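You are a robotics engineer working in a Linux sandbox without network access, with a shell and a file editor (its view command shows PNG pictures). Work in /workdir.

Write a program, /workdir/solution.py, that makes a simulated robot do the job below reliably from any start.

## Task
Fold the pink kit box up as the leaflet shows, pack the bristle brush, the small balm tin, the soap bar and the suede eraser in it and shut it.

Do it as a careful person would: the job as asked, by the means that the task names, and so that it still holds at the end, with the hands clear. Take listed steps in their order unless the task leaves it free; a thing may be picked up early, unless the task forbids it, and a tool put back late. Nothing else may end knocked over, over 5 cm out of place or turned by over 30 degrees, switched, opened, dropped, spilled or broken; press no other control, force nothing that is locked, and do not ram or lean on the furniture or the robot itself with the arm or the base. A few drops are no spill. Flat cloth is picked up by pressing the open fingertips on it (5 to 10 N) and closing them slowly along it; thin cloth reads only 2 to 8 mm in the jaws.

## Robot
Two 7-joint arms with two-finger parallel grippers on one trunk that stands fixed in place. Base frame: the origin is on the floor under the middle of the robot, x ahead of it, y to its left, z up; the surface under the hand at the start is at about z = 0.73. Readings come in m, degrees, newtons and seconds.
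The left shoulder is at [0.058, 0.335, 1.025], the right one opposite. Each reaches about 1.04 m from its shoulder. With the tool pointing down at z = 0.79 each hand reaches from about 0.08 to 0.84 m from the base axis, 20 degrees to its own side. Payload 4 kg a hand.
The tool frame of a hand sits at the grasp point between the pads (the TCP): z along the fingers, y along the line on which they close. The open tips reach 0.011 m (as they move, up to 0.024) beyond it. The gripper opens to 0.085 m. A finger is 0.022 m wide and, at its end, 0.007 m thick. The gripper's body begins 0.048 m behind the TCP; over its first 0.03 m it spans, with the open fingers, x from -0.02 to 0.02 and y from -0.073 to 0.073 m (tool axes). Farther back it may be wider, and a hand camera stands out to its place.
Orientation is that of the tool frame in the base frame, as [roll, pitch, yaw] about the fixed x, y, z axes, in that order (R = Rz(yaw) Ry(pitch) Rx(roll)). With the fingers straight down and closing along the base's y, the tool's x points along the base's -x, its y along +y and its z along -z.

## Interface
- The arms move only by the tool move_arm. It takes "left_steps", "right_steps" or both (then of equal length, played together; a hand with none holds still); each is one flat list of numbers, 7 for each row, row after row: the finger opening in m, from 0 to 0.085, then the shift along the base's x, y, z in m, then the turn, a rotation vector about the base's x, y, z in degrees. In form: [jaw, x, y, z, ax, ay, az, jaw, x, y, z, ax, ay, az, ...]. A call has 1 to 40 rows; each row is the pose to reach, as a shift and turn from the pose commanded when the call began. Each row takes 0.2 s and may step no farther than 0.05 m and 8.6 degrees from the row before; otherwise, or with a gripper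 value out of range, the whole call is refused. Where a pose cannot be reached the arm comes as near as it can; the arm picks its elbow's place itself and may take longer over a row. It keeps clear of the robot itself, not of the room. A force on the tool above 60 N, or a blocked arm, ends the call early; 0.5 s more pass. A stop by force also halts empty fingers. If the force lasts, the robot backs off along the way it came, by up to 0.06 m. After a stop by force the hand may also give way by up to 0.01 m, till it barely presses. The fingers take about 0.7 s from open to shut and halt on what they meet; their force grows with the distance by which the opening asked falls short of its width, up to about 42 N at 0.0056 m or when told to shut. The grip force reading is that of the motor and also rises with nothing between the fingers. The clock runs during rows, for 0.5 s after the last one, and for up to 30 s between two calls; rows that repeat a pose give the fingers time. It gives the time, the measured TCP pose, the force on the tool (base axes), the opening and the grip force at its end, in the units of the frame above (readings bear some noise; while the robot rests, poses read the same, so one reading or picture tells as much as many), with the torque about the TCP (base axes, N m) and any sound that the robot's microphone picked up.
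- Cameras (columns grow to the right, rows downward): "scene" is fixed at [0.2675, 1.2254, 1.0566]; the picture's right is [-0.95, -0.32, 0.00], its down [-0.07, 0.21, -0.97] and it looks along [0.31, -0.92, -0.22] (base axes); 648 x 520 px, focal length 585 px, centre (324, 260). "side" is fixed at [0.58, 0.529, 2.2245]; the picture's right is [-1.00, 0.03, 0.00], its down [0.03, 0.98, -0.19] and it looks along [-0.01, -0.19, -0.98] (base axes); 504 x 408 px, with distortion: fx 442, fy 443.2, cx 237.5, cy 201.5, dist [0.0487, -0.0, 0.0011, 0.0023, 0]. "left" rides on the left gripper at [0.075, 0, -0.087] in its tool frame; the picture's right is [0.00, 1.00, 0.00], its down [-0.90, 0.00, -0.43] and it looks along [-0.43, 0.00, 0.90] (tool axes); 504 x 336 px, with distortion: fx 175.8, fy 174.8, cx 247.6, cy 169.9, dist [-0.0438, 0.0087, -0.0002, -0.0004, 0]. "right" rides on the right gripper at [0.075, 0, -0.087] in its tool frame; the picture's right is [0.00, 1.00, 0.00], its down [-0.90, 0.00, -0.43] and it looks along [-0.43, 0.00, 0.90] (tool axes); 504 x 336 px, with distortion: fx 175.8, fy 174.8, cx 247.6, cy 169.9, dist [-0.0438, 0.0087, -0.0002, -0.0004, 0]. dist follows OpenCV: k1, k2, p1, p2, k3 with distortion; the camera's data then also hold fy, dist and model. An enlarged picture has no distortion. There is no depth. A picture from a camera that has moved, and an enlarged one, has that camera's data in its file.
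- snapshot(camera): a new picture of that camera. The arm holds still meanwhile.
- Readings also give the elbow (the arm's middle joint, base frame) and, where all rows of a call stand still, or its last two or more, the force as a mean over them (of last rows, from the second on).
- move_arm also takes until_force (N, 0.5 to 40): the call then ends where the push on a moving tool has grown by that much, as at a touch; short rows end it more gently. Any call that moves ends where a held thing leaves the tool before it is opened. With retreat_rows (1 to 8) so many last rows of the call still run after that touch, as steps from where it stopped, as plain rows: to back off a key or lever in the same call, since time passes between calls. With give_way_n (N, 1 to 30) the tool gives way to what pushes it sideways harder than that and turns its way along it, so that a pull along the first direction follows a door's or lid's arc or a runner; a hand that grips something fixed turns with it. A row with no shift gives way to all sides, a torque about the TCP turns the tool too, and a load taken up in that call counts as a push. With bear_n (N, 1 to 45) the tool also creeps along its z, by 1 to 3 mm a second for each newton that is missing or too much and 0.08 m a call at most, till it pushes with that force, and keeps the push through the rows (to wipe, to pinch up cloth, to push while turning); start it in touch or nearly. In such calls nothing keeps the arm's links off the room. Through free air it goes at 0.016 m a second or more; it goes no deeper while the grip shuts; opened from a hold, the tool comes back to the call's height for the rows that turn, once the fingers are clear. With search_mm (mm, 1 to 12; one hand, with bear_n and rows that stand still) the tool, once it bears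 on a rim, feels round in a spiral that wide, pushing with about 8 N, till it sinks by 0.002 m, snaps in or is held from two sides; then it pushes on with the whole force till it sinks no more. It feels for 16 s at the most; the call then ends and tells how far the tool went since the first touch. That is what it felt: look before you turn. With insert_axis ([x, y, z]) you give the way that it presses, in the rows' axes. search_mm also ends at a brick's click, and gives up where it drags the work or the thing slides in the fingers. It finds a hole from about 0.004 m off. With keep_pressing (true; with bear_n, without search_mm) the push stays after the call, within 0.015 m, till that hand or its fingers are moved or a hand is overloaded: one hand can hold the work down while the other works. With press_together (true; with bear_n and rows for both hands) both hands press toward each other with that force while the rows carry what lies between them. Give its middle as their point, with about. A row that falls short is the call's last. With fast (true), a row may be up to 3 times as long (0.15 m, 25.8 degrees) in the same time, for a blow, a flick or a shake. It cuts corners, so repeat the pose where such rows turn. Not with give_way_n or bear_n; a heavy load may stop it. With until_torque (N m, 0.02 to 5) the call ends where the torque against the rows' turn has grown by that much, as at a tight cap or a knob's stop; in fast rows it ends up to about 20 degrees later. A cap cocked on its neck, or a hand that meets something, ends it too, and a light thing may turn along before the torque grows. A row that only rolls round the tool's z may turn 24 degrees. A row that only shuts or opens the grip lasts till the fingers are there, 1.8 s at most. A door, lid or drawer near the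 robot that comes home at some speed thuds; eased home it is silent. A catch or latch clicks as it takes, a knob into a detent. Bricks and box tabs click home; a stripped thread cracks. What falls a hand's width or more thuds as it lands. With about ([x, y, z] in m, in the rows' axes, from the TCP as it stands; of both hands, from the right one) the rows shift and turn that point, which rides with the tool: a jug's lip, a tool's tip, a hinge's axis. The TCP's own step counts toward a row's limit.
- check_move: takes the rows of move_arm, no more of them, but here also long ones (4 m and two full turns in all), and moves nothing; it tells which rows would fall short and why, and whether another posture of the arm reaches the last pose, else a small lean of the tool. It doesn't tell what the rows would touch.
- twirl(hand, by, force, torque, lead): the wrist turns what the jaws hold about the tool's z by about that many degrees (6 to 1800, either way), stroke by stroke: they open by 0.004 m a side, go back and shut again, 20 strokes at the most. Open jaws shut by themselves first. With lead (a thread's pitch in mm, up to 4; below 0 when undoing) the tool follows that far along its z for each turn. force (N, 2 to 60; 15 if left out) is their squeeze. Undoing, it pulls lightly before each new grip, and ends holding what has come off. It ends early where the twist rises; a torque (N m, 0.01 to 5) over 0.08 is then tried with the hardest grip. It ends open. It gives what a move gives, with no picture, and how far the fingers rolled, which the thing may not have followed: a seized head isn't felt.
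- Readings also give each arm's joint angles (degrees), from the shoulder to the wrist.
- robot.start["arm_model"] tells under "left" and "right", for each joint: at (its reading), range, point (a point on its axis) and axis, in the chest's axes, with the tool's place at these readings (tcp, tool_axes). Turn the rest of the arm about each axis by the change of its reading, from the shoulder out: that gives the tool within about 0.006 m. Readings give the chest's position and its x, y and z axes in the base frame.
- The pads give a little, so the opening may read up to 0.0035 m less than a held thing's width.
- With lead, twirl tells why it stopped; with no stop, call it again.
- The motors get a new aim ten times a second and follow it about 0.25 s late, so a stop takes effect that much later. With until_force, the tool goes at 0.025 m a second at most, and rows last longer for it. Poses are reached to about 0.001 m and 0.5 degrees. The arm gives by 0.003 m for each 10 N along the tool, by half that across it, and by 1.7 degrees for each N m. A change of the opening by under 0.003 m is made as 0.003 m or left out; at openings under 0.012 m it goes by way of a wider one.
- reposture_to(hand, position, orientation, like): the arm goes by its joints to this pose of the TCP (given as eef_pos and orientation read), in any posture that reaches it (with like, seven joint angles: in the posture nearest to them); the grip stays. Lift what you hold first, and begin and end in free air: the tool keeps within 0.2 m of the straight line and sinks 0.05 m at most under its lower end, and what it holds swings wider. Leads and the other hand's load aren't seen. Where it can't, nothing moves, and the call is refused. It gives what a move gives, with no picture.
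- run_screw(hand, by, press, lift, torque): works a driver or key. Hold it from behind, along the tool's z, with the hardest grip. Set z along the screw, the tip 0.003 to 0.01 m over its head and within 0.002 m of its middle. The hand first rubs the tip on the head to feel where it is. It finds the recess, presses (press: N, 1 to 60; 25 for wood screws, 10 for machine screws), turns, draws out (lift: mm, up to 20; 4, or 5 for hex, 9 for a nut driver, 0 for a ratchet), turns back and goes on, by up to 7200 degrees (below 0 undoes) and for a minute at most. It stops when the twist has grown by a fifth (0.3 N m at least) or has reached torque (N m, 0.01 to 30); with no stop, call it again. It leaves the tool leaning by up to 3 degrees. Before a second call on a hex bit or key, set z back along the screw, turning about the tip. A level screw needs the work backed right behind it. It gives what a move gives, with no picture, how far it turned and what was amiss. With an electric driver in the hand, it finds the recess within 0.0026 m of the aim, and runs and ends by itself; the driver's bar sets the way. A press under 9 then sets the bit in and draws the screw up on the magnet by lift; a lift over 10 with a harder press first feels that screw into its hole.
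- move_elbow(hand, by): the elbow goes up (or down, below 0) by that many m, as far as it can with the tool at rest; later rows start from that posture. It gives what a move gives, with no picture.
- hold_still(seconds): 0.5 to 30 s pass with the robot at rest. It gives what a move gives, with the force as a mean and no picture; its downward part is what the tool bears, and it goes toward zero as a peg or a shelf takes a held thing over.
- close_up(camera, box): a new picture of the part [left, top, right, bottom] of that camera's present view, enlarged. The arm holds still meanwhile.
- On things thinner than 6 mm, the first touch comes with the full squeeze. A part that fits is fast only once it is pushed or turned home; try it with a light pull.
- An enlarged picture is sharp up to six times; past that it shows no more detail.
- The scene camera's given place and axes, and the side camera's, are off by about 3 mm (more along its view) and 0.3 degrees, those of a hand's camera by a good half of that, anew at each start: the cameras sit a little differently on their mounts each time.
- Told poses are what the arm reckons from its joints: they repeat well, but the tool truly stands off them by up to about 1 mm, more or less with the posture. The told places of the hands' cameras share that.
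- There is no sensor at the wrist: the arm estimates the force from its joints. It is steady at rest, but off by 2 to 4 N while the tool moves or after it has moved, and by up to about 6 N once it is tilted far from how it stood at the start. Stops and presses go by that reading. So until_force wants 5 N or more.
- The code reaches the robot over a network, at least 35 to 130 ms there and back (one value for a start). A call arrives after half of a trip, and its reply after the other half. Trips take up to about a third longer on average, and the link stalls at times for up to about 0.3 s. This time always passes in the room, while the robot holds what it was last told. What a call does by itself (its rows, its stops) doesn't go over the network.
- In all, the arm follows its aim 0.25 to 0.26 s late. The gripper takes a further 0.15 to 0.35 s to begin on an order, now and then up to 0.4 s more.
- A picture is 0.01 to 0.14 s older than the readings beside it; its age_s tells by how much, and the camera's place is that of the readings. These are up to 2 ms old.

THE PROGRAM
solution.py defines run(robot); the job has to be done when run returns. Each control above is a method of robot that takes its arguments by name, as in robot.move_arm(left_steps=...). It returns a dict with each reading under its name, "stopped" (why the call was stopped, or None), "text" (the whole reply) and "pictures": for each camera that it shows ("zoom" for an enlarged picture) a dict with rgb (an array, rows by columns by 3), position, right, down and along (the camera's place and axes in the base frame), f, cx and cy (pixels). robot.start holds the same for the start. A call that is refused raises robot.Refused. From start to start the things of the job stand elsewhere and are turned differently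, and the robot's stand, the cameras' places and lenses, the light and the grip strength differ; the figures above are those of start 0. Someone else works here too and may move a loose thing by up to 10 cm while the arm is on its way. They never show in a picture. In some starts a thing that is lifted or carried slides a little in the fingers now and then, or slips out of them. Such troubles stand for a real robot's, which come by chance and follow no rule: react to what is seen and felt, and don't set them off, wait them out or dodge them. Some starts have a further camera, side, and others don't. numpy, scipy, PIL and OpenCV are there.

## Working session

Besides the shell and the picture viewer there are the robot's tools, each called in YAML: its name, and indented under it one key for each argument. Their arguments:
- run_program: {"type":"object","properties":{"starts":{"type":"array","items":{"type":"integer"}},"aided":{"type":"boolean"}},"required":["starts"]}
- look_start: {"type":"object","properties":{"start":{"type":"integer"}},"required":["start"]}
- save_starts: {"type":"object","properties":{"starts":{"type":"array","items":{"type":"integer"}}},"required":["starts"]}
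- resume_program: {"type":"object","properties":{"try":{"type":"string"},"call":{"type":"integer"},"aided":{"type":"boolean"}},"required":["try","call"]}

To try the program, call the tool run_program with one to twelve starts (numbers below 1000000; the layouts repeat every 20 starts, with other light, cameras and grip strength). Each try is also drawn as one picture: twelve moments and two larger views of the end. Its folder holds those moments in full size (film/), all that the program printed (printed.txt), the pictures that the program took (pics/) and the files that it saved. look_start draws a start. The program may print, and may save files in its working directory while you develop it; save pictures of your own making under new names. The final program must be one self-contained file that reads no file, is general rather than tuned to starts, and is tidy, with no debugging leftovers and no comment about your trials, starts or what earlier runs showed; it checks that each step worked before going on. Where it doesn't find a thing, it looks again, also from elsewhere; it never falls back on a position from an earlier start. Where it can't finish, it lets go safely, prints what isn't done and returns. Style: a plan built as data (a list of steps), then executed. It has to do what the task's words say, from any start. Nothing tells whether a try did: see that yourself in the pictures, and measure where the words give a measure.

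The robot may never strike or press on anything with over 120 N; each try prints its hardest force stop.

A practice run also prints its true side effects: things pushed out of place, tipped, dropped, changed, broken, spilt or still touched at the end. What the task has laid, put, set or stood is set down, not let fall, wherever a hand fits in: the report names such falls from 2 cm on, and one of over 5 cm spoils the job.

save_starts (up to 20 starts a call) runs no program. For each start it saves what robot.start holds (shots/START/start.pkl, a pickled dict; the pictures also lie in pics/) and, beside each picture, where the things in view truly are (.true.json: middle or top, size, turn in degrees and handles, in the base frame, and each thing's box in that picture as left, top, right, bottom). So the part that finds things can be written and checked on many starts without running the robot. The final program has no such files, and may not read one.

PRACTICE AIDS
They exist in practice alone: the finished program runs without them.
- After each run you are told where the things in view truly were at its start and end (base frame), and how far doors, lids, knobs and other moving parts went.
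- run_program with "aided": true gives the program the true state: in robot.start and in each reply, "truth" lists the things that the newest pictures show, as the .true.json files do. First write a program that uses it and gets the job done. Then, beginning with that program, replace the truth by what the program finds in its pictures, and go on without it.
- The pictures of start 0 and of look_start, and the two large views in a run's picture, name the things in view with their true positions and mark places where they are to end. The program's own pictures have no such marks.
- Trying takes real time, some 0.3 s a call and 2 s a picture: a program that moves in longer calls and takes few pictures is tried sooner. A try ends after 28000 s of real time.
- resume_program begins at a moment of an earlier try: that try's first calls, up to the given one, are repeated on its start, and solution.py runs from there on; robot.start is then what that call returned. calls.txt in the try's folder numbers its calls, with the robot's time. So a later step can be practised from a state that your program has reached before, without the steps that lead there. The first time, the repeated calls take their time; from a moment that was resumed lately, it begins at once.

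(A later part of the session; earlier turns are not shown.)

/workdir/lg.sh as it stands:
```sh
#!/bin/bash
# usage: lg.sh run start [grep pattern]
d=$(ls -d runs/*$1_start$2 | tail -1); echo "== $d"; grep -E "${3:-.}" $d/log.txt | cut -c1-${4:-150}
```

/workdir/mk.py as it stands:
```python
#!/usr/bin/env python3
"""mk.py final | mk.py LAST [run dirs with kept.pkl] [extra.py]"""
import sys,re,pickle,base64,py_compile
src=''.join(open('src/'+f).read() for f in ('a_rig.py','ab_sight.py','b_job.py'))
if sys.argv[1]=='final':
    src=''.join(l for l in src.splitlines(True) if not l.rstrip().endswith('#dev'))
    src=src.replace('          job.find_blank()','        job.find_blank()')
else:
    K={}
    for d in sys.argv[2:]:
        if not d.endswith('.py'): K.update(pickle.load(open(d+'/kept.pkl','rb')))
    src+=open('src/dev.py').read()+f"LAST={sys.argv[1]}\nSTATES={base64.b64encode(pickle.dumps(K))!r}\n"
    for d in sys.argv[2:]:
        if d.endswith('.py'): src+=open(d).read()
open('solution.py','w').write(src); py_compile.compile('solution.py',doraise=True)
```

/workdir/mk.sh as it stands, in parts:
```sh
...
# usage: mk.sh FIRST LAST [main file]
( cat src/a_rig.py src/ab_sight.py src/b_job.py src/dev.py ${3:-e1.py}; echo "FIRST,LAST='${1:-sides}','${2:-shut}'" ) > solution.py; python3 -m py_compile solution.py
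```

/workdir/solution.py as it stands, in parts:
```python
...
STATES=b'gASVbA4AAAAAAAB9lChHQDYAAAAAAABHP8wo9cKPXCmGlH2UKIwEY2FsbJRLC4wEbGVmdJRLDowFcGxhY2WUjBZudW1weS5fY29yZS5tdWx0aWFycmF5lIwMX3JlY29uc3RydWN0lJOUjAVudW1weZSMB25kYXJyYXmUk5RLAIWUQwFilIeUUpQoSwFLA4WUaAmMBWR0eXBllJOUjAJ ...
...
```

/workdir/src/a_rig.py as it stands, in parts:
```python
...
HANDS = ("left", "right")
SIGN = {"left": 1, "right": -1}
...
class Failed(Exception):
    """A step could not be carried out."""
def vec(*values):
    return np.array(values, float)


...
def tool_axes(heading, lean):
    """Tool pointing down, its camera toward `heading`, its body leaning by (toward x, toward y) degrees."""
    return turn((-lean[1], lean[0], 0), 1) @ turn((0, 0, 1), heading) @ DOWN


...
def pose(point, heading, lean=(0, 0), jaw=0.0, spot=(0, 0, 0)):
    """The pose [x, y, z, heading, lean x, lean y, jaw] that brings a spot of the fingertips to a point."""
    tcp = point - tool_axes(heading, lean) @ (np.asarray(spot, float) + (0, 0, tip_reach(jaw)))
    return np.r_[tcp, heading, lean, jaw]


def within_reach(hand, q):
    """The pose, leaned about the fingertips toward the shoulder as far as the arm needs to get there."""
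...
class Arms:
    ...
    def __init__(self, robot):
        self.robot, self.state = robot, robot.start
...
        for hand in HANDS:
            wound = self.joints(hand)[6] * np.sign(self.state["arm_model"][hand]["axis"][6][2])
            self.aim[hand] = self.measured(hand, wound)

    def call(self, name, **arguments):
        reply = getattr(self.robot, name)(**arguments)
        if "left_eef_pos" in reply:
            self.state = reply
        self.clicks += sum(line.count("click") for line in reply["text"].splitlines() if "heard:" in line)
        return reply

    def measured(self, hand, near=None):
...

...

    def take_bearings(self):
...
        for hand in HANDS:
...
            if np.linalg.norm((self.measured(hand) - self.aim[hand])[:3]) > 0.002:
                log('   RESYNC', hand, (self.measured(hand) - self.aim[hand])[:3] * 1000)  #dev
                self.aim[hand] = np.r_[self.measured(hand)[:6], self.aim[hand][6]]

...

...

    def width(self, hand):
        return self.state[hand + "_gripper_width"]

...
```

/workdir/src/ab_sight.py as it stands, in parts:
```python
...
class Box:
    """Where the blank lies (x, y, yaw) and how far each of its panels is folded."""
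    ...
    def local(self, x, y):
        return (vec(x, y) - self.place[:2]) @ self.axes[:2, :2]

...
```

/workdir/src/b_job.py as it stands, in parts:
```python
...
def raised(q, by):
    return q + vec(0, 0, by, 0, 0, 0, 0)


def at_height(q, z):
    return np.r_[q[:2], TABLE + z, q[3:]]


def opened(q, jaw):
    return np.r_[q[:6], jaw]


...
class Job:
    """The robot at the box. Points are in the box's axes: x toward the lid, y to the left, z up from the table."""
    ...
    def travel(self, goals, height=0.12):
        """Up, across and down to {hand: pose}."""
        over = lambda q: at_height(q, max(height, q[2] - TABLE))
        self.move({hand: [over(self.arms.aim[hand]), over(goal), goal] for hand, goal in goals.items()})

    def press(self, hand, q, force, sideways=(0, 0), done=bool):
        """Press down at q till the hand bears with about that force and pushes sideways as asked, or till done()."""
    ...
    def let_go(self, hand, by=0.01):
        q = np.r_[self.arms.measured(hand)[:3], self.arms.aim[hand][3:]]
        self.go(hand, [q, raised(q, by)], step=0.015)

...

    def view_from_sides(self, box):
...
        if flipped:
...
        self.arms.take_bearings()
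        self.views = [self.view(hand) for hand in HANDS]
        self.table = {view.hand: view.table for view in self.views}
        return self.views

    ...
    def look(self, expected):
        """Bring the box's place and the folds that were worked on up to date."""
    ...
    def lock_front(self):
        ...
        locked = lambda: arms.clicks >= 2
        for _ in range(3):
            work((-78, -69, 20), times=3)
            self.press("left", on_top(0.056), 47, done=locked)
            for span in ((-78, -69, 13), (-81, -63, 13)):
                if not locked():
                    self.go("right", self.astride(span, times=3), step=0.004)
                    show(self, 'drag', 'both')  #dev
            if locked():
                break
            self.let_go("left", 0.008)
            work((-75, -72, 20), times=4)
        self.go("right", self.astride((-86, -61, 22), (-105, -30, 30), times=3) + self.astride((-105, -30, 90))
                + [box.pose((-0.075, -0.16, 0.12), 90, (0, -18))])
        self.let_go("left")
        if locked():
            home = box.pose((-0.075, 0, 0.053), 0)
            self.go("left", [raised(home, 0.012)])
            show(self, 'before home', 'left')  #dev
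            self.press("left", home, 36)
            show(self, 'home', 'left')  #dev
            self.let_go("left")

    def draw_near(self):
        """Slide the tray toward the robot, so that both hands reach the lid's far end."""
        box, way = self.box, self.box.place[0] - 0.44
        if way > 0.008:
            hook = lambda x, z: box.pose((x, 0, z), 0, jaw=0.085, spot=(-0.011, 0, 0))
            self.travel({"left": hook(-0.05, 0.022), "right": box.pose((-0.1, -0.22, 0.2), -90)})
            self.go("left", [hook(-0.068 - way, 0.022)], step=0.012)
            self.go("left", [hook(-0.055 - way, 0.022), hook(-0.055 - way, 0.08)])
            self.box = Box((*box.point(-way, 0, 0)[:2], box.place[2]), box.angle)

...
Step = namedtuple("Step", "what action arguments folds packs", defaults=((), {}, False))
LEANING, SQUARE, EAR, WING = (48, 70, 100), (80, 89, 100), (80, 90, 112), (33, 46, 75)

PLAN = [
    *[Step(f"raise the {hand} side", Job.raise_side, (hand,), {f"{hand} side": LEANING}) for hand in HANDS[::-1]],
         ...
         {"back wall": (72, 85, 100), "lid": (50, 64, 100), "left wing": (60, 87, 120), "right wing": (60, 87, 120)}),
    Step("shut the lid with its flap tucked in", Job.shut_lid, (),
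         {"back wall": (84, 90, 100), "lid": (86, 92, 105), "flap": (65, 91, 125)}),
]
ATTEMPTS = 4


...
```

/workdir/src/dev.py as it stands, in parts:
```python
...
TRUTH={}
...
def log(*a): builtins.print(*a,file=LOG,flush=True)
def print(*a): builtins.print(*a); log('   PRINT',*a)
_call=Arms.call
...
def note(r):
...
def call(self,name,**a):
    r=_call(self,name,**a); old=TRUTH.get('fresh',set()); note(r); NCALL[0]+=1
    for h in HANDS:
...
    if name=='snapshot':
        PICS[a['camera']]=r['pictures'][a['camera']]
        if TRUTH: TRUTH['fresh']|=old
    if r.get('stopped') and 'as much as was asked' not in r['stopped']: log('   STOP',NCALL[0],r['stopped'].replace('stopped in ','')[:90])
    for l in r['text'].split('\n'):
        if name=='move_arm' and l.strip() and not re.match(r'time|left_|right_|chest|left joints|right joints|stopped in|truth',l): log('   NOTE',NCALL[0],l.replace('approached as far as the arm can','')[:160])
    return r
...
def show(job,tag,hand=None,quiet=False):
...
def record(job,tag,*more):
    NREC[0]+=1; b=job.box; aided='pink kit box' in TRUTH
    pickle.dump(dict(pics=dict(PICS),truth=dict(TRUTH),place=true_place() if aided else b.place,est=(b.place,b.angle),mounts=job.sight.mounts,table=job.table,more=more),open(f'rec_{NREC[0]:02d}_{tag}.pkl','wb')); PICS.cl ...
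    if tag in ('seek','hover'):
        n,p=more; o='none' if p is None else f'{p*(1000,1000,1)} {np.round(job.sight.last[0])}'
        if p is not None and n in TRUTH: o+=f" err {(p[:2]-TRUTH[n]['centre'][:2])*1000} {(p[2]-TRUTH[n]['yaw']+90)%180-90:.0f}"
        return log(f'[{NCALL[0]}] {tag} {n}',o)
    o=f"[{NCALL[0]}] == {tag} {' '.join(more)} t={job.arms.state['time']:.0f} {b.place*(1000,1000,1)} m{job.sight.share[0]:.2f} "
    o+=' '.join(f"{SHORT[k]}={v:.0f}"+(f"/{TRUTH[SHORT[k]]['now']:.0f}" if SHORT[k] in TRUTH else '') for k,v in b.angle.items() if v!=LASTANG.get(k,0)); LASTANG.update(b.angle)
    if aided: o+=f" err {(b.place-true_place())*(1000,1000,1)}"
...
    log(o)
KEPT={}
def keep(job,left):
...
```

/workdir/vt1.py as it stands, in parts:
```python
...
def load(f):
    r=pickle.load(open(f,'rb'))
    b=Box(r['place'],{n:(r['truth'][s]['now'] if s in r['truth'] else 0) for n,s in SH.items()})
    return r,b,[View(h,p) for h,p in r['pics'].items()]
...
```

resume_program:
  try: "070_start123"
  call: 133
  aided: true

```text
start 123: the program ran to its end; ended at 292 s after 9 calls; force stops 0; side effects: none; picture: runs/071_start123/film.png
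truly, at the start (base frame, m): pink kit box middle [0.502, 0.123, 0.731], turned -90.0 degrees; bristle brush middle [0.555, -0.21, 0.749], turned -90.0 degrees; pink kit box inside top [0.503, 0.123, 0.733], turned -90.0 degrees; small balm tin middle [0.48, -0.145, 0.748], turned -90.0 degrees; soap bar middle [0.475, -0.238, 0.748], turned -86.0 degrees; suede eraser middle [0.402, -0.18, 0.747], turned -95.0 degrees; pink kit box front wall middle [0.4, 0.123, 0.731], turned to -0.0 degrees (shut 90.0, open 0.0); goods board middle [0.48, -0.19, 0.734], turned -90.0 degrees; pink kit box wall top middle [0.373, 0.123, 0.731], turned to -0.0 degrees (shut 90.0, open 0.0); pink kit box inner wall middle [0.345, 0.122, 0.731], turned to 0.0 degrees (shut 90.0, open 0.0); pink kit box right front ear middle [0.4, 0.007, 0.731], turned to -0.0 degrees (shut 90.0, open 0.0); pink kit box right side middle [0.502, 0.007, 0.731], turned to 0.0 degrees (shut 90.0, open 0.0); pink kit box left front ear middle [0.399, 0.239, 0.731], turned to -0.0 degrees (shut 90.0, open 0.0); pink kit box left side middle [0.501, 0.239, 0.731], turned to 0.0 degrees (shut 90.0, open 0.0); pink kit box back wall middle [0.603, 0.123, 0.731], turned to -0.0 degrees (shut 90.0, open 0.0); pink kit box right back ear middle [0.603, 0.007, 0.731], turned to 0.0 degrees (shut 90.0, open 0.0)
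truly, at the end (base frame, m): pink kit box middle [0.5, 0.126, 0.732], turned -91.0 degrees; bristle brush middle [0.555, -0.21, 0.749], turned -90.0 degrees; pink kit box inside top [0.501, 0.126, 0.733], turned -91.0 degrees; small balm tin middle [0.48, -0.145, 0.748], turned -90.0 degrees; soap bar middle [0.475, -0.238, 0.748], turned -86.0 degrees; suede eraser middle [0.402, -0.18, 0.747], turned -95.0 degrees; pink kit box wall top middle [0.426, 0.128, 0.781], turned to 84.1 degrees (shut 90.0, open 0.0); pink kit box inner wall middle [0.43, 0.127, 0.757], turned to 95.1 degrees (shut 90.0, open 0.0); pink kit box front wall middle [0.423, 0.128, 0.756], turned to 89.4 degrees (shut 90.0, open 0.0); pink kit box right front ear middle [0.425, 0.065, 0.757], turned to 89.6 degrees (shut 90.0, open 0.0); pink kit box left front ear middle [0.428, 0.19, 0.757], turned to 89.6 degrees (shut 90.0, open 0.0); pink kit box right side middle [0.497, 0.034, 0.756], turned to 89.1 degrees (shut 90.0, open 0.0); pink kit box left side middle [0.502, 0.218, 0.756], turned to 89.1 degrees (shut 90.0, open 0.0); pink kit box right back ear middle [0.572, 0.06, 0.756], turned to 88.6 degrees (shut 90.0, open 0.0); pink kit box left back ear middle [0.576, 0.188, 0.756], turned to 86.8 degrees (shut 90.0, open 0.0); pink kit box back wall middle [0.601, 0.123, 0.732], turned to -0.0 degrees (shut 90.0, open 0.0)
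truly, parts that move: pink kit box front wall turns from 90 (shut) to 0 (open) degrees: -0 at the start, -0.1 to 90.7 on the way, 89.4 at the end; pink kit box wall top turns from 90 (shut) to 0 (open) degrees: -0 at the start, -0 to 85.3 on the way, 84.1 at the end; pink kit box inner wall turns from 90 (shut) to 0 (open) degrees: 0 at the start, 0 to 136.5 on the way, 95.1 at the end; pink kit box right front ear turns from 90 (shut) to 0 (open) degrees: -0 at the start, -4.2 to 170.9 on the way, 89.6 at the end; pink kit box right side turns from 90 (shut) to 0 (open) degrees: 0 at the start, 0 to 136.9 on the way, 89.1 at the end; pink kit box left front ear turns from 90 (shut) to 0 (open) degrees: -0 at the start, -3.9 to 171.9 on the way, 89.6 at the end; pink kit box left side turns from 90 (shut) to 0 (open) degrees: 0 at the start, 0 to 136.8 on the way, 89.1 at the end; pink kit box back wall turns from 90 (shut) to 0 (open) degrees: -0 at the start, -0.9 to 1.6 on the way, -0 at the end
left [41.2, 33.7, 17.5, 110.8, -15.8, 37.6, -12.9] [0.2409, 0.1789, 1.3742] [0.4256, 0.1268, 0.8148] [179.9, -0.2, -1.1]
right [59.2, 32.8, 45.0, 110.7, 126.4, -51.7, -74.5] [0.1851, -0.1349, 1.376] [0.4214, -0.0417, 0.8731] [-179.9, -18.0, 88.7]
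0.12 None [66.8, 28.5, 56.7, 99.9, 134.7, -66.0, -107.9] [0.1489, -0.144, 1.3919]
0.25 None [67.1, 33.0, 60.5, 95.7, 131.6, -70.5, -129.4] [0.1589, -0.118, 1.375]
0.38 None [67.3, 36.9, 64.1, 92.3, 128.1, -74.1, -151.1] [0.1669, -0.096, 1.3579]
0.5 None [66.7, 40.8, 67.1, 88.4, 124.8, -78.2, -173.1] [0.1789, -0.0771, 1.339]
0.62 out of reach [67.7, 71.4, 111.4, 86.1, 91.9, -117.4, -175.2] [0.225, 0.0349, 1.1531]
0.75 out of reach [67.7, 71.4, 111.3, 86.0, 91.9, -117.4, -175.2] [0.2249, 0.035, 1.1541]
0.88 out of reach [67.7, 71.4, 111.3, 86.0, 91.9, -117.4, -175.2] [0.2249, 0.035, 1.1541]
1.0 out of reach [67.7, 71.4, 111.3, 86.0, 91.9, -117.4, -175.2] [0.2249, 0.035, 1.1541]
```

```bash
cd /workdir && python3 - <<'E'
p='src/a_rig.py'; s=open(p).read()
s=s.replace('''        self.aim, self.clicks = {}, 0
''','''        self.aim, self.posture, self.clicks = {}, {}, 0
''')
old=s[s.index('    def take_bearings'):s.index('    def width(')]
new='''    def joints(self, hand):
        return list(self.state[hand + "_joint angles"])

    def take_bearings(self):
        """With the hands in free air: note the posture, and go on from where a hand is if it has given way."""
        for hand in HANDS:
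            self.posture[hand] = self.joints(hand)
            if np.linalg.norm((self.measured(hand) - self.aim[hand])[:3]) > 0.002:
                log('   RESYNC', hand, (self.measured(hand) - self.aim[hand])[:3] * 1000)  #dev
                self.aim[hand] = np.r_[self.measured(hand)[:6], self.aim[hand][6]]

    def flipped(self, hand):
        """Whether the wrist is bent the other way than in the noted posture; it then can't turn as far."""
        return hand in self.posture and self.joints(hand)[5] * self.posture[hand][5] < 0

    def reposture(self, hand, q):
        """Go to a pose by the joints, into the noted posture."""
        q = within_reach(hand, q)
        orientation = Rot.from_matrix(tool_axes(q[3], q[4:6])).as_euler("xyz", degrees=True)
        self.call("reposture_to", hand=hand, position=q[:3].tolist(), orientation=orientation.tolist(),
                  like=self.posture[hand])
        log('   REPOSTURE', hand, self.joints(hand), (self.measured(hand, q[3]) - q)[:6] * (1000, 1000, 1000, 1, 1, 1))  #dev
        self.aim[hand] = np.r_[self.measured(hand, q[3])[:6], self.aim[hand][6]]

'''
s=s.replace(old,new)
s=s.replace('''wound = self.state[hand + "_joint angles"][6] * np.sign''','''wound = self.joints(hand)[6] * np.sign''')
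open(p,'w').write(s)

p='src/b_job.py'; s=open(p).read()
old=s[s.index('    def view_from_sides'):s.index('        self.arms.take_bearings()')]
new='''    def view_from_sides(self, box):
        goals = {hand: box.pose((0.05, 0.09 * s, 0.212), 90 * s, (0, 15 * s)) for hand, s in SIGN.items()}
        flipped = {hand: at_height(self.arms.aim[hand], 0.28) for hand in HANDS if self.arms.flipped(hand)}
        if flipped:
            self.travel({hand: raised(goal + vec(0, 0.12 * SIGN[hand], 0, 0, 0, 0, 0), 0.05)
                         for hand, goal in goals.items()} | flipped)
            for hand in flipped:
                self.arms.reposture(hand, raised(goals[hand], 0.05))
        self.travel(goals, 0.235)
'''
s=s.replace(old,new)
open(p,'w').write(s)

p='src/dev.py'; s=open(p).read()
s=s.replace("    if name=='snapshot':\n","""    for h in HANDS:
        j=self.state[h+'_joint angles']; JM[h]=(min(JM[h][0],j[5]),max(JM[h][1],abs(j[6])),max(JM[h][2],abs(j[4])))
    if name=='snapshot':\n""",1)
s=s.replace("NCALL=[0]; PICS={}","NCALL=[0]; PICS={}; JM={h:(999,0,0) for h in HANDS}")
s=s.replace("""    log(o)
KEPT={}""","""    o+=' J '+' '.join(h[0]+','.join(f'{v:.0f}' for v in JM[h]) for h in HANDS); JM.update({h:(999,0,0) for h in HANDS})
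    log(o)
KEPT={}""")
open(p,'w').write(s)
E
python3 --version
cat > x_diag.py <<'E'
def begin(job,left):
    K=pickle.loads(base64.b64decode(STATES)); k=list(K.values())[-1]; a=job.arms
    job.box=Box((0.5,0.125,-1),k['angle']); job.sight.mounts=k['mounts']; job.table=k['table']
    a.aim['right']=a.measured('right',90); a.aim['left']=a.measured('left',0); a.aim['left'][6]=0
    a.posture={'left':[10,35,0,90,10,60,-90],'right':[20,35,0,90,-10,60,-90]}
    job.look({n:u for n,(_,u,_) in left[5].folds.items()}); builtins.print(a.posture); return left[6:]
E
./mk.py 99 runs/070_start123 x_diag.py
```

```text
Python 3.13.15
```

resume_program:
  try: "070_start123"
  call: 133
  aided: true

```text
start 123: the program ran to its end; ended at 620 s after 171 calls; force stops 0; side effects: none; picture: runs/072_start123/film.png
truly, at the start (base frame, m): pink kit box middle [0.502, 0.123, 0.731], turned -90.0 degrees; bristle brush middle [0.555, -0.21, 0.749], turned -90.0 degrees; pink kit box inside top [0.503, 0.123, 0.733], turned -90.0 degrees; small balm tin middle [0.48, -0.145, 0.748], turned -90.0 degrees; soap bar middle [0.475, -0.238, 0.748], turned -86.0 degrees; suede eraser middle [0.402, -0.18, 0.747], turned -95.0 degrees; pink kit box front wall middle [0.4, 0.123, 0.731], turned to -0.0 degrees (shut 90.0, open 0.0); goods board middle [0.48, -0.19, 0.734], turned -90.0 degrees; pink kit box wall top middle [0.373, 0.123, 0.731], turned to -0.0 degrees (shut 90.0, open 0.0); pink kit box inner wall middle [0.345, 0.122, 0.731], turned to 0.0 degrees (shut 90.0, open 0.0); pink kit box right front ear middle [0.4, 0.007, 0.731], turned to -0.0 degrees (shut 90.0, open 0.0); pink kit box right side middle [0.502, 0.007, 0.731], turned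 to 0.0 degrees (shut 90.0, open 0.0); pink kit box left front ear middle [0.399, 0.239, 0.731], turned to -0.0 degrees (shut 90.0, open 0.0); pink kit box left side middle [0.501, 0.239, 0.731], turned to 0.0 degrees (shut 90.0, open 0.0); pink kit box back wall middle [0.603, 0.123, 0.731], turned to -0.0 degrees (shut 90.0, open 0.0); pink kit box right back ear middle [0.603, 0.007, 0.731], turned to 0.0 degrees (shut 90.0, open 0.0)
truly, at the end (base frame, m): pink kit box middle [0.435, 0.124, 0.731], turned -91.0 degrees; bristle brush middle [0.468, 0.158, 0.743], turned -90.0 degrees; small balm tin middle [0.415, 0.162, 0.742], turned -91.0 degrees; soap bar middle [0.415, 0.084, 0.742], turned -91.0 degrees; pink kit box left lid wing middle [0.439, 0.211, 0.758], turned to 87.8 degrees (shut 90.0, open 0.0); pink kit box right lid wing middle [0.437, 0.036, 0.758], turned to 87.8 degrees (shut 90.0, open 0.0); pink kit box left side middle [0.436, 0.215, 0.756], turned to 89.5 degrees (shut 90.0, open 0.0); pink kit box right side middle [0.434, 0.032, 0.756], turned to 89.5 degrees (shut 90.0, open 0.0); pink kit box lid middle [0.44, 0.124, 0.777], turned to 92.3 degrees (shut 90.0, open 0.0); pink kit box back wall middle [0.512, 0.123, 0.756], turned to 90.3 degrees (shut 90.0, open 0.0); pink kit box wall top middle [0.362, 0.125, 0.781], turned to 81.4 degrees (shut 90.0, open 0.0); pink kit box inner wall middle [0.365, 0.124, 0.757], turned to 97.7 degrees (shut 90.0, open 0.0); pink kit box lid flap middle [0.37, 0.124, 0.754], turned to 90.7 degrees (shut 90.0, open 0.0); pink kit box front wall middle [0.358, 0.125, 0.756], turned to 89.5 degrees (shut 90.0, open 0.0); goods board middle [0.48, -0.19, 0.734], turned -90.0 degrees; leaflet middle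 [0.808, 0.495, 0.863], turned -88.0 degrees
truly, parts that move: pink kit box front wall turns from 90 (shut) to 0 (open) degrees: -0 at the start, -0 to 89.5 on the way, 89.5 at the end; pink kit box wall top turns from 90 (shut) to 0 (open) degrees: -0 at the start, -0 to 84.1 on the way, 81.4 at the end; pink kit box inner wall turns from 90 (shut) to 0 (open) degrees: 0 at the start, 0 to 97.7 on the way, 97.7 at the end; pink kit box right front ear turns from 90 (shut) to 0 (open) degrees: -0 at the start, -0 to -0 on the way, -0 at the end; pink kit box right side turns from 90 (shut) to 0 (open) degrees: 0 at the start, 0 to 89.5 on the way, 89.5 at the end; pink kit box left front ear turns from 90 (shut) to 0 (open) degrees: -0 at the start, -0 to -0 on the way, -0 at the end; pink kit box left side turns from 90 (shut) to 0 (open) degrees: 0 at the start, 0 to 89.5 on the way, 89.5 at the end; pink kit box back wall turns from 90 (shut) to 0 (open) degrees: -0 at the start, -1.2 to 90.6 on the way, 90.3 at the end
{'left': [27.6, 32.7, 39.6, 85.6, -36.6, 74.2, -69.0], 'right': [39.8, 38.6, 19.6, 69.4, -27.4, 69.1, -106.9]}
The box is folded, packed and shut.
```

```bash
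cd /workdir && ./lg.sh 072 123 '==|REPOS|STOP|NOTE|PRINT|lid ' 220; for s in 120 124; do ./lg.sh 070 $s 'STOP|NOTE|PRINT|lid [0-9]|home|pressing' 170; done
```

```text
== runs/072_start123
   REPOSTURE right [39.6, 37.1, 20.4, 62.8, -26.5, 76.7, -109.6] [ 0.9  0.  -0.   0.1  0.   0.1]
[5] == flat  t=297 [500.4 125.7  -1.7] m0.98 fw=89/89 top=91/84 in=89/95 sL=90/89 feL=90 beL=89/87 sR=90/89 feR=88 beR=89/89 err [ 0.6 -0.1 -0.4] J l74,69,37 r-68,110,142
[11] == draw_near  t=311 [439.6 127.5  -2. ] m0.98  err [ 1.  -0.1 -0.3] J l25,67,34 r60,117,27
[33] == fold_wing right t=344 [441.6 124.6  -0.7] m0.98 beR=94/93 wR=46/46 err [ 1.   0.  -0.4] J l61,67,59 r51,118,28
[55] == fold_wing left t=377 [443.  126.4  -0.9] m0.98 beL=93/93 wL=47/46 err [ 0.8 -0.4 -0.2] J l41,77,41 r50,107,44
[72] == fold_flap  t=408 [444.  126.1  -0.3] m0.98 flap=91/91 err [ 0.8 -0.1 -0.3] J l70,67,35 r27,107,47
[87] == raise_back  t=442 [442.3 125.1  -0.4] m0.98 bw=35/34 err [ 0.7 -0.1 -0.3] J l-10,75,34 r1,106,54
[132] == pack  t=535 [439.6 124.3  -1.1] m0.88  err [ 0.9 -0.4 -0.3] J l68,70,33 r26,126,32
[152] == lower_lid  t=579 [435.5 123.5  -1.3] m0.97 bw=83/84 lid=65/64 wL=82/87 wR=71/87 err [ 0.3 -0.2 -0.6] J l44,77,50 r15,120,55
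[159] lid 64: beL?=92 beR?=90 top=81 bw=88 lid=65 wL=87 wR=87 flap=91 box 435,124,-1 |l z95 e0,-0,2 F3,-3,3 |r z52 e-1,1,7 F-1,-0,13
[160] lid 69: beL?=92 beR?=90 top=81 bw=89 lid=69 wL=87 wR=87 flap=104 box 435,124,-1 |l z87 e1,-0,2 F2,-3,3 |r z52 e-1,1,7 F-1,-0,13
[161] lid 74: beL?=92 beR?=90 top=81 bw=90 lid=73 wL=87 wR=87 flap=110 box 435,124,-1 |l z79 e-0,0,2 F2,-3,4 |r z52 e-1,1,7 F-1,-0,13
[162] lid 79: beL?=92 beR?=90 top=81 bw=90 lid=77 wL=87 wR=87 flap=114 box 435,124,-1 |l z72 e0,-0,2 F4,-3,3 |r z52 e-1,1,7 F-1,-0,13
[167] lid 95: beL?=92 beR?=90 top=81 bw=90 lid=92 wL=88 wR=88 flap=91 box 435,124,-1 |l z48 e-0,-0,4 F-0,-2,11
[171] == shut_lid  t=619 [435.9 124.   -1.4] m0.96 bw=89/90 lid=90/92 flap=91/91 err [ 0.9  0.2 -0.7] J l34,77,25 r34,119,71
   PRINT The box is folded, packed and shut.
== runs/070_start120
   STOP 108 row 4 (left hand): the held thing left the tool; the commanded pose is now the measured on
   STOP 113 row 3 (right hand): the held thing left the tool; the commanded pose is now the measured o
   NOTE 114 heard: click, click
[114] pressing: sL=89 sR=89 fw=90 top=84 in=96 box 500,223,-1 |l z51 e3,0,12 F-2,-2,33
[117] before home: sL=89 sR=89 fw=89 top=85 in=94 box 500,223,-1 |l z63 e1,-0,-2 F2,0,0
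[119] home: sL=89 sR=89 fw=90 top=87 in=94 box 500,223,-1 |l z52 e5,-2,14 F-1,2,35
   STOP 261 row 2 (right hand): the held thing left the tool; the commanded pose is now the measured o
[276] lid 64: beL?=89 beR?=89 top=83 bw?=84 lid=67 wL=87 wR=87 flap=93 box 442,227,0 |l z95 e0,-1,2 F3,0,6 |r z52 e1,4,9 F-0,-2,12
[277] lid 69: beL?=89 beR?=89 top=83 bw?=84 lid=70 wL=87 wR=87 flap=103 box 442,227,0 |l z88 e1,-1,3 F3,1,6 |r z51 e1,4,9 F-1,-2,12
[278] lid 74: beL?=89 beR?=89 top=83 bw=89 lid=74 wL=87 wR=87 flap=108 box 442,227,0 |l z80 e1,-1,2 F4,-1,5 |r z51 e1,4,9 F-1,-2,11
[279] lid 79: beL?=89 beR?=89 top=83 bw=89 lid=79 wL=87 wR=87 flap=113 box 442,227,0 |l z72 e0,-1,2 F3,2,6 |r z51 e1,4,9 F-1,-2,12
[284] lid 95: beL?=89 beR?=89 top=83 bw=90 lid=92 wL=88 wR=88 flap=92 box 442,227,0 |l z48 e0,-0,5 F-1,1,13
   PRINT The box is folded, packed and shut.
== runs/070_start124
   STOP 106 row 7 (right hand): the held thing left the tool; the commanded pose is now the measured o
   STOP 108 row 4 (left hand): the held thing left the tool; the commanded pose is now the measured on
   STOP 113 row 3 (right hand): the held thing left the tool; the commanded pose is now the measured o
   NOTE 113 heard: click, click
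   STOP 114 row 2 (right hand): the held thing left the tool; the commanded pose is now the measured o
[115] pressing: sL=89 sR=89 fw=90 top=84 in=97 box 470,171,1 |l z50 e4,1,11 F-0,3,28
[118] before home: sL=89 sR=89 fw=90 top=82 in=97 box 470,171,1 |l z64 e1,0,-1 F-2,2,-1
[120] home: sL=89 sR=89 fw=91 top=86 in=94 box 470,171,1 |l z51 e3,-2,14 F-4,3,32
   STOP 243 row 4 (right hand): the held thing left the tool; the commanded pose is now the measured o
   PRINT packing the suede eraser: stopped in row 4 (right hand): the held thing left the tool; the commanded pose is now the measured one
   STOP 271 row 2 (right hand): the held thing left the tool; the commanded pose is now the measured o
[285] lid 64: beL?=94 beR?=94 top=83 bw?=86 lid=65 wL=87 wR=87 flap=92 box 439,171,2 |l z94 e1,-1,1 F2,2,3 |r z52 e-0,3,8 F-2,-1,14
[286] lid 69: beL?=94 beR?=94 top=83 bw?=86 lid=69 wL=87 wR=87 flap=106 box 439,171,2 |l z87 e0,-1,1 F-0,2,2 |r z52 e-0,3,8 F-2,-1,14
[287] lid 74: beL?=94 beR?=94 top=83 bw=90 lid=73 wL=87 wR=87 flap=111 box 439,171,2 |l z78 e-0,-1,1 F0,2,2 |r z52 e-0,3,8 F-2,-1,14
[288] lid 79: beL?=94 beR?=94 top=83 bw=90 lid=77 wL=87 wR=87 flap=117 box 439,171,2 |l z71 e0,-1,1 F1,2,4 |r z52 e-0,3,8 F-2,-1,14
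[293] lid 95: beL?=94 beR?=94 top=83 bw=90 lid=92 wL=88 wR=88 flap=91 box 439,171,2 |l z47 e-0,-1,4 F-3,2,9
   PRINT The box is folded, packed and shut.
```

View /workdir/runs/072_start123/film.png

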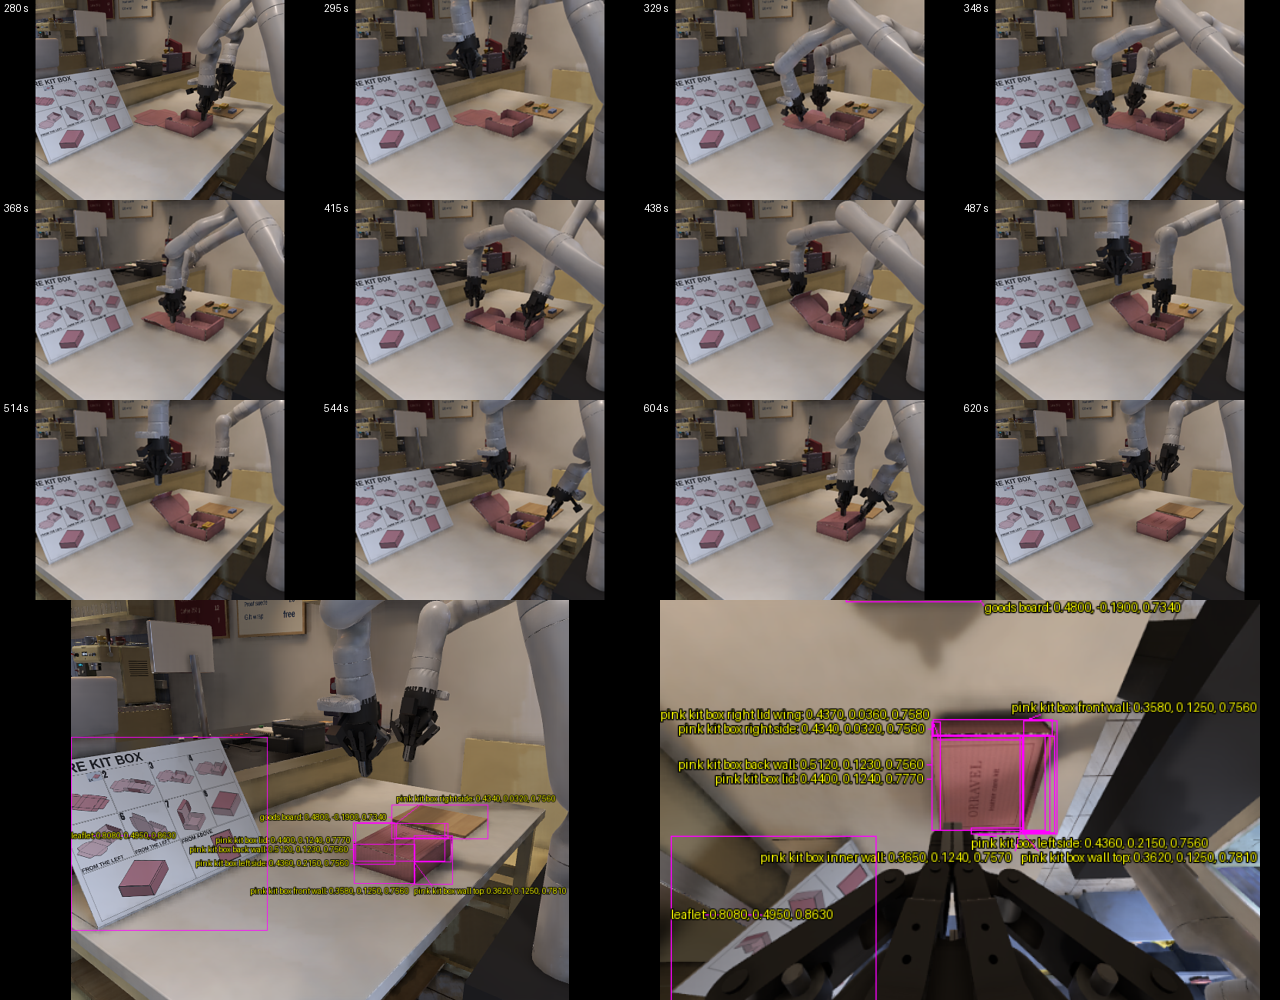

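```bash
cd /workdir && for s in 120 121 122 124 128 133 138; do echo -n "$s: "; python3 - <<E
import pickle,glob
o=[]
for f in sorted(glob.glob('runs/070_start$s/rec_*.pkl')):
    if 'seek' in f or 'hover' in f: continue
    t=pickle.load(open(f,'rb'))['truth']
    if 'top' in t and t['top']['now']>60: o.append(f"{f.split('_',3)[3][:-4]}:{t['top']['now']:.1f}/{t['in']['now']:.0f}{'' if 'top' in t['fresh'] else '?'}")
print(' '.join(o))
E
done; grep -h "home" runs/070_*/log.txt | cut -c1-120; python3 -c "
import pickle
t=pickle.load(open('runs/070_start120/rec_08_draw_near.pkl','rb'))['truth']; print(t['top']); print(t['in'])"
```

```text
120: lock_front:85.5/94 draw_near:83.1/96 fold_wing:83.0/96 fold_wing:83.0/96 fold_flap:83.0/96 raise_back:82.9/96 pack:82.9/96 lower_lid:82.9/96 shut_lid:82.9/96
121: lock_front:85.8/93 draw_near:85.8/93 fold_wing:85.8/93 fold_wing:85.8/93 fold_flap:85.7/93 raise_back:85.8/93 pack:85.7/93 lower_lid:85.7/93 shut_lid:85.7/93
122: lock_front:87.6/92 draw_near:84.5/95 fold_wing:84.5/95 fold_wing:84.5/95 fold_flap:84.4/95 raise_back:84.4/95 pack:84.4/95 lower_lid:84.4/95 shut_lid:84.4/95
124: lock_front:85.2/94 draw_near:83.4/96 fold_wing:83.4/96 fold_wing:83.3/96 fold_flap:83.3/96 raise_back:83.3/96 pack:83.3/96 lower_lid:83.3/96 shut_lid:83.3/96
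128: lock_front:89.5/90 draw_near:88.0/91 fold_wing:88.0/91 fold_wing:88.0/91 fold_flap:88.0/91 raise_back:88.1/91 pack:88.3/91 lower_lid:88.3/91 shut_lid:88.2/91
133: lock_front:88.3/91 draw_near:87.6/92 fold_wing:87.5/92 fold_wing:87.5/92 fold_flap:87.5/92 raise_back:87.5/92 pack:87.5/92 lower_lid:87.4/92 shut_lid:87.4/92
138: lock_front:84.9/94 draw_near:83.9/95 fold_wing:83.8/95 fold_wing:83.8/95 fold_flap:83.8/95 raise_back:83.8/95 pack:83.8/95 lower_lid:83.8/95 shut_lid:83.8/95
[117] before home: sL=89 sR=89 fw=89 top=85 in=94 box 500,223,-1 |l z63 e1,-0,-2 F2,0,0
[119] home: sL=89 sR=89 fw=90 top=87 in=94 box 500,223,-1 |l z52 e5,-2,14 F-1,2,35
[111] before home: sL=89 sR=89 fw=89 top=86 in=93 box 437,157,-1 |l z64 e0,-0,-1 F2,0,-0
[113] home: sL=89 sR=89 fw=90 top=87 in=93 box 437,157,-1 |l z51 e3,-1,12 F-0,2,34
[117] before home: sL=89 sR=89 fw=89 top=88 in=92 box 504,210,-4 |l z63 e-0,-1,-2 F-0,1,-1
[119] home: sL=89 sR=89 fw=90 top=89 in=92 box 504,210,-4 |l z51 e3,-1,14 F-2,3,33
[130] before home: sL=89 sR=89 fw=90 top=82 in=97 box 500,125,-1 |l z65 e-0,0,-0 F0,-1,-1
[132] home: sL=89 sR=89 fw=90 top=85 in=95 box 500,125,-1 |l z52 e4,-2,15 F-3,0,32
[118] before home: sL=89 sR=89 fw=90 top=82 in=97 box 470,171,1 |l z64 e1,0,-1 F-2,2,-1
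[120] home: sL=89 sR=89 fw=91 top=86 in=94 box 470,171,1 |l z51 e3,-2,14 F-4,3,32
[115] before home: sL=89 sR=89 fw=90 top=82 in=97 box 468,111,1 |l z66 e1,0,1 F-0,1,0
[118] home: sL=89 sR=89 fw=90 top=86 in=94 box 468,111,1 |l z51 e6,-3,17 F-1,2,36
[148] before home: sL=89 sR=89 fw=89 top=89 in=90 box 504,111,3 |l z64 e-0,0,-1 F1,0,-0
[150] home: sL=89 sR=89 fw=90 top=90 in=90 box 504,111,3 |l z51 e5,-2,16 F-2,2,33
[114] before home: sL=89 sR=89 fw=89 top=88 in=91 box 453,162,-2 |l z64 e1,0,-1 F-1,0,0
[116] home: sL=89 sR=89 fw=90 top=89 in=91 box 453,162,-2 |l z51 e4,-2,12 F-3,-1,33
[113] before home: sL=89 sR=89 fw=89 top=85 in=94 box 444,158,-2 |l z63 e1,-0,-2 F-0,-2,1
[115] home: sL=89 sR=89 fw=90 top=87 in=94 box 444,158,-2 |l z51 e4,-3,13 F-4,0,36
[113] before home: sL=89 sR=89 fw=89 top=84 in=95 box 459,162,-4 |l z64 e1,0,-1 F1,1,1
[115] home: sL=89 sR=89 fw=90 top=86 in=94 box 459,162,-4 |l z51 e5,-2,14 F-1,1,35
{'name': 'pink kit box wall top', 'centre': [0.366, 0.225, 0.781], 'moves': 'turns', 'axis': [0.02, 1.0, 0.0], 'pivot': [0.363, 0.225, 0.78], 'now': 83.1, 'shut_open': [90.0, 0.0]}
{'name': 'pink kit box inner wall', 'centre': [0.37, 0.225, 0.757], 'handles': [[0.371, 0.225, 0.741]], 'moves': 'turns', 'axis': [0.02, 1.0, 0.0], 'pivot': [0.37, 0.225, 0.781], 'now': 96.0, 'shut_open': [90.0, 0.0]}
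```

```bash
cd /workdir && cat > x_diag.py <<'E'
_begin=begin
def begin(job,left):
    _begin(job,left); box=job.box
    for f,x,lean in ((36,-0.075,0),(36,-0.064,-10)):
        home = box.pose((x, 0, 0.053), 0,(lean,0))
        job.travel({"left":raised(home, 0.012),"right":box.pose((0,-0.2,0.2),-90)})
        show(job, 'before home', 'left'); builtins.print('before',TRUTH['top']['now'])
        job.press("left", home, f)
        show(job, 'home', 'left'); builtins.print('pressed',TRUTH['top']['now'])
        job.let_go("left")
        job.look({}); builtins.print('after',TRUTH['top']['now'],TRUTH['in']['now'],TRUTH['lid']['now'])
    return []
E
./mk.py 99 runs/070_start120 x_diag.py; tail -2 runs/070_start120/calls.txt
```

```text
287 581.5 s snapshot
288 581.6 s snapshot
```

resume_program:
  try: "070_start120"
  call: 288
  aided: true

```text
start 120: the program ran to its end; ended at 607 s after 16 calls; force stops 0; side effects: none; picture: runs/073_start120/film.png
truly, at the start (base frame, m): pink kit box middle [0.499, 0.218, 0.731], turned -90.0 degrees; bristle brush middle [0.555, -0.11, 0.749], turned -90.0 degrees; pink kit box inside top [0.501, 0.218, 0.733], turned -90.0 degrees; small balm tin middle [0.48, -0.045, 0.748], turned -90.0 degrees; soap bar middle [0.475, -0.138, 0.748], turned -86.0 degrees; suede eraser middle [0.402, -0.08, 0.747], turned -95.0 degrees; pink kit box front wall middle [0.398, 0.219, 0.731], turned to -0.0 degrees (shut 90.0, open 0.0); pink kit box back wall middle [0.6, 0.218, 0.731], turned to -0.0 degrees (shut 90.0, open 0.0); pink kit box left side middle [0.5, 0.334, 0.731], turned to 0.0 degrees (shut 90.0, open 0.0); pink kit box right side middle [0.498, 0.102, 0.731], turned to 0.0 degrees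 (shut 90.0, open 0.0); pink kit box wall top middle [0.37, 0.219, 0.731], turned to -0.0 degrees (shut 90.0, open 0.0); pink kit box left front ear middle [0.397, 0.335, 0.731], turned to -0.0 degrees (shut 90.0, open 0.0); pink kit box left back ear middle [0.6, 0.334, 0.731], turned to 0.0 degrees (shut 90.0, open 0.0); pink kit box inner wall middle [0.343, 0.219, 0.731], turned to 0.0 degrees (shut 90.0, open 0.0); goods board middle [0.48, -0.09, 0.734], turned -90.0 degrees; pink kit box right front ear middle [0.396, 0.103, 0.731], turned to -0.0 degrees (shut 90.0, open 0.0)
truly, at the end (base frame, m): pink kit box middle [0.442, 0.227, 0.731], turned -90.0 degrees; bristle brush middle [0.471, 0.259, 0.743], turned -91.0 degrees; small balm tin middle [0.421, 0.265, 0.742], turned -91.0 degrees; soap bar middle [0.42, 0.188, 0.742], turned -90.0 degrees; suede eraser middle [0.474, 0.18, 0.741], turned -90.0 degrees; pink kit box right lid wing middle [0.444, 0.139, 0.758], turned to 87.8 degrees (shut 90.0, open 0.0); pink kit box left lid wing middle [0.445, 0.314, 0.758], turned to 87.8 degrees (shut 90.0, open 0.0); pink kit box left back ear middle [0.516, 0.29, 0.756], turned to 89.7 degrees (shut 90.0, open 0.0); pink kit box right back ear middle [0.515, 0.162, 0.756], turned to 89.7 degrees (shut 90.0, open 0.0); pink kit box right side middle [0.441, 0.135, 0.756], turned to 89.5 degrees (shut 90.0, open 0.0); pink kit box left side middle [0.442, 0.318, 0.756], turned to 89.5 degrees (shut 90.0, open 0.0); pink kit box lid middle [0.447, 0.227, 0.777], turned to 92.4 degrees (shut 90.0, open 0.0); pink kit box back wall middle [0.518, 0.226, 0.756], turned to 90.2 degrees (shut 90.0, open 0.0); pink kit box wall top middle [0.368, 0.227, 0.781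], turned to 86.4 degrees (shut 90.0, open 0.0); pink kit box left front ear middle [0.369, 0.29, 0.756], turned to 89.6 degrees (shut 90.0, open 0.0); pink kit box inner wall middle [0.372, 0.227, 0.757], turned to 92.7 degrees (shut 90.0, open 0.0)
truly, parts that move: pink kit box front wall turns from 90 (shut) to 0 (open) degrees: -0 at the start, -0.1 to 90.7 on the way, 89.4 at the end; pink kit box back wall turns from 90 (shut) to 0 (open) degrees: -0 at the start, -0.7 to 90.7 on the way, 90.2 at the end; pink kit box left side turns from 90 (shut) to 0 (open) degrees: 0 at the start, 0 to 136.6 on the way, 89.5 at the end; pink kit box right side turns from 90 (shut) to 0 (open) degrees: 0 at the start, 0 to 137.1 on the way, 89.5 at the end; pink kit box wall top turns from 90 (shut) to 0 (open) degrees: -0 at the start, -0 to 87.9 on the way, 86.4 at the end; pink kit box left front ear turns from 90 (shut) to 0 (open) degrees: -0 at the start, -3.6 to 172 on the way, 89.6 at the end; pink kit box left back ear turns from 90 (shut) to 0 (open) degrees: 0 at the start, -3.6 to 172 on the way, 89.7 at the end; pink kit box inner wall turns from 90 (shut) to 0 (open) degrees: 0 at the start, 0 to 138.4 on the way, 92.7 at the end
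before 82.9
pressed 87.9
after 86.5 92.7 92.4
before 86.5
pressed 86.4
after 86.4 92.7 92.4
The box is folded, packed and shut.
```

```bash
cd /workdir && python3 - <<'E'
p='src/b_job.py'; s=open(p).read()
old=s[s.index('        if locked():\n            home ='):s.index('    def draw_near')]
new='''        if locked():
            self.press_home()

    def press_home(self):
        """Press straight down on the rolled front wall, to seat its tabs."""
        home = self.box.pose((-0.075, 0, 0.053), 0)
        self.travel({"left": raised(home, 0.012), "right": self.box.pose((0, -0.2, 0.2), -90)}, 0.065)
        show(self, 'before home', 'left')  #dev
        self.press("left", home, 36)
        show(self, 'home', 'left')  #dev
        self.let_go("left")

'''
s=s.replace(old,new)
open(p,'w').write(s)
E
grep -h -B1 -A3 "PRINT packing" runs/06*/log.txt runs/07*/log.txt runs/05*/log.txt | cut -c1-140 | grep -E "PRINT" | sort | uniq -c
```

```text
      1    PRINT packing the bristle brush: the bristle brush is not in the fingers
      1    PRINT packing the soap bar: stopped in row 14 (right hand): the held thing left the tool; the commanded pose is now the measured one
      8    PRINT packing the soap bar: the soap bar is no longer where it was seen
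      1    PRINT packing the suede eraser: stopped in row 4 (left hand): the held thing left the tool; the commanded pose is now the measured one
      1    PRINT packing the suede eraser: stopped in row 4 (right hand): the held thing left the tool; the commanded pose is now the measured one
      1    PRINT packing the suede eraser: stopped in row 5 (right hand): the held thing left the tool; the commanded pose is now the measured one
```

```bash
cd /workdir && python3 - <<'E'
p='src/b_job.py'; s=open(p).read()
old=s[s.index('    Step("shut the lid with its flap tucked in"'):s.index(']\nATTEMPTS')]
new='''    Step("shut the lid with its flap tucked in", Job.shut_lid, (), SHUT),
    Step("press the front wall home", Job.press_home, (), {"front wall": SQUARE, **SHUT}),
'''
s=s.replace(old,new)
s=s.replace('''(80, 90, 112), (33, 46, 75)
''','''(80, 90, 112), (33, 46, 75)
SHUT = {"back wall": (84, 90, 100), "lid": (86, 92, 105), "flap": (65, 91, 125)}
''')
open(p,'w').write(s)
E
cat > x_drop.py <<'E'
import random
_go=Job.go; DROP=dict(rng=None,seen=set())
_pack_one=Job.pack_one
def pack_one(self,name):
    DROP['name']=name; return _pack_one(self,name)
Job.pack_one=pack_one
def go(self,hand,path,**o):
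    if DROP['rng'] is None: DROP['rng']=random.Random(int(self.arms.state['time']*1000+self.arms.state['left_eef_pos'][0]*1e5))
    R=DROP['rng']
    if self.load and o.get('step')==0.03 and DROP['name'] not in DROP['seen']:
        DROP['seen'].add(DROP['name'])
        if R.random()<0.55:
            rows=self.arms.rows({hand:path},0.005); k=int(len(rows)*R.uniform(0.25,1))
            _go(self,hand,[r[hand] for r in rows[:k]][::-1][::4][::-1],step=.03)
            q=opened(self.arms.aim[hand],self.arms.aim[hand][6]+0.012); self.load=None; _go(self,hand,[q,q,q])
            self.arms.call('snapshot',camera=hand)
            t=TRUTH[DROP['name']]
            log('   DROP',DROP['name'],'at',self.box.local(*q[:2])*1000,'lands',self.box.local(*t['centre'][:2])*1000,t['centre'][2],t['yaw'],t.get('tilt'))
            self.load=hand
            raise Failed('injected drop')
    return _go(self,hand,path,**o)
Job.go=go
E
./mk.py 99 x_drop.py
```

```text
(no output)
```

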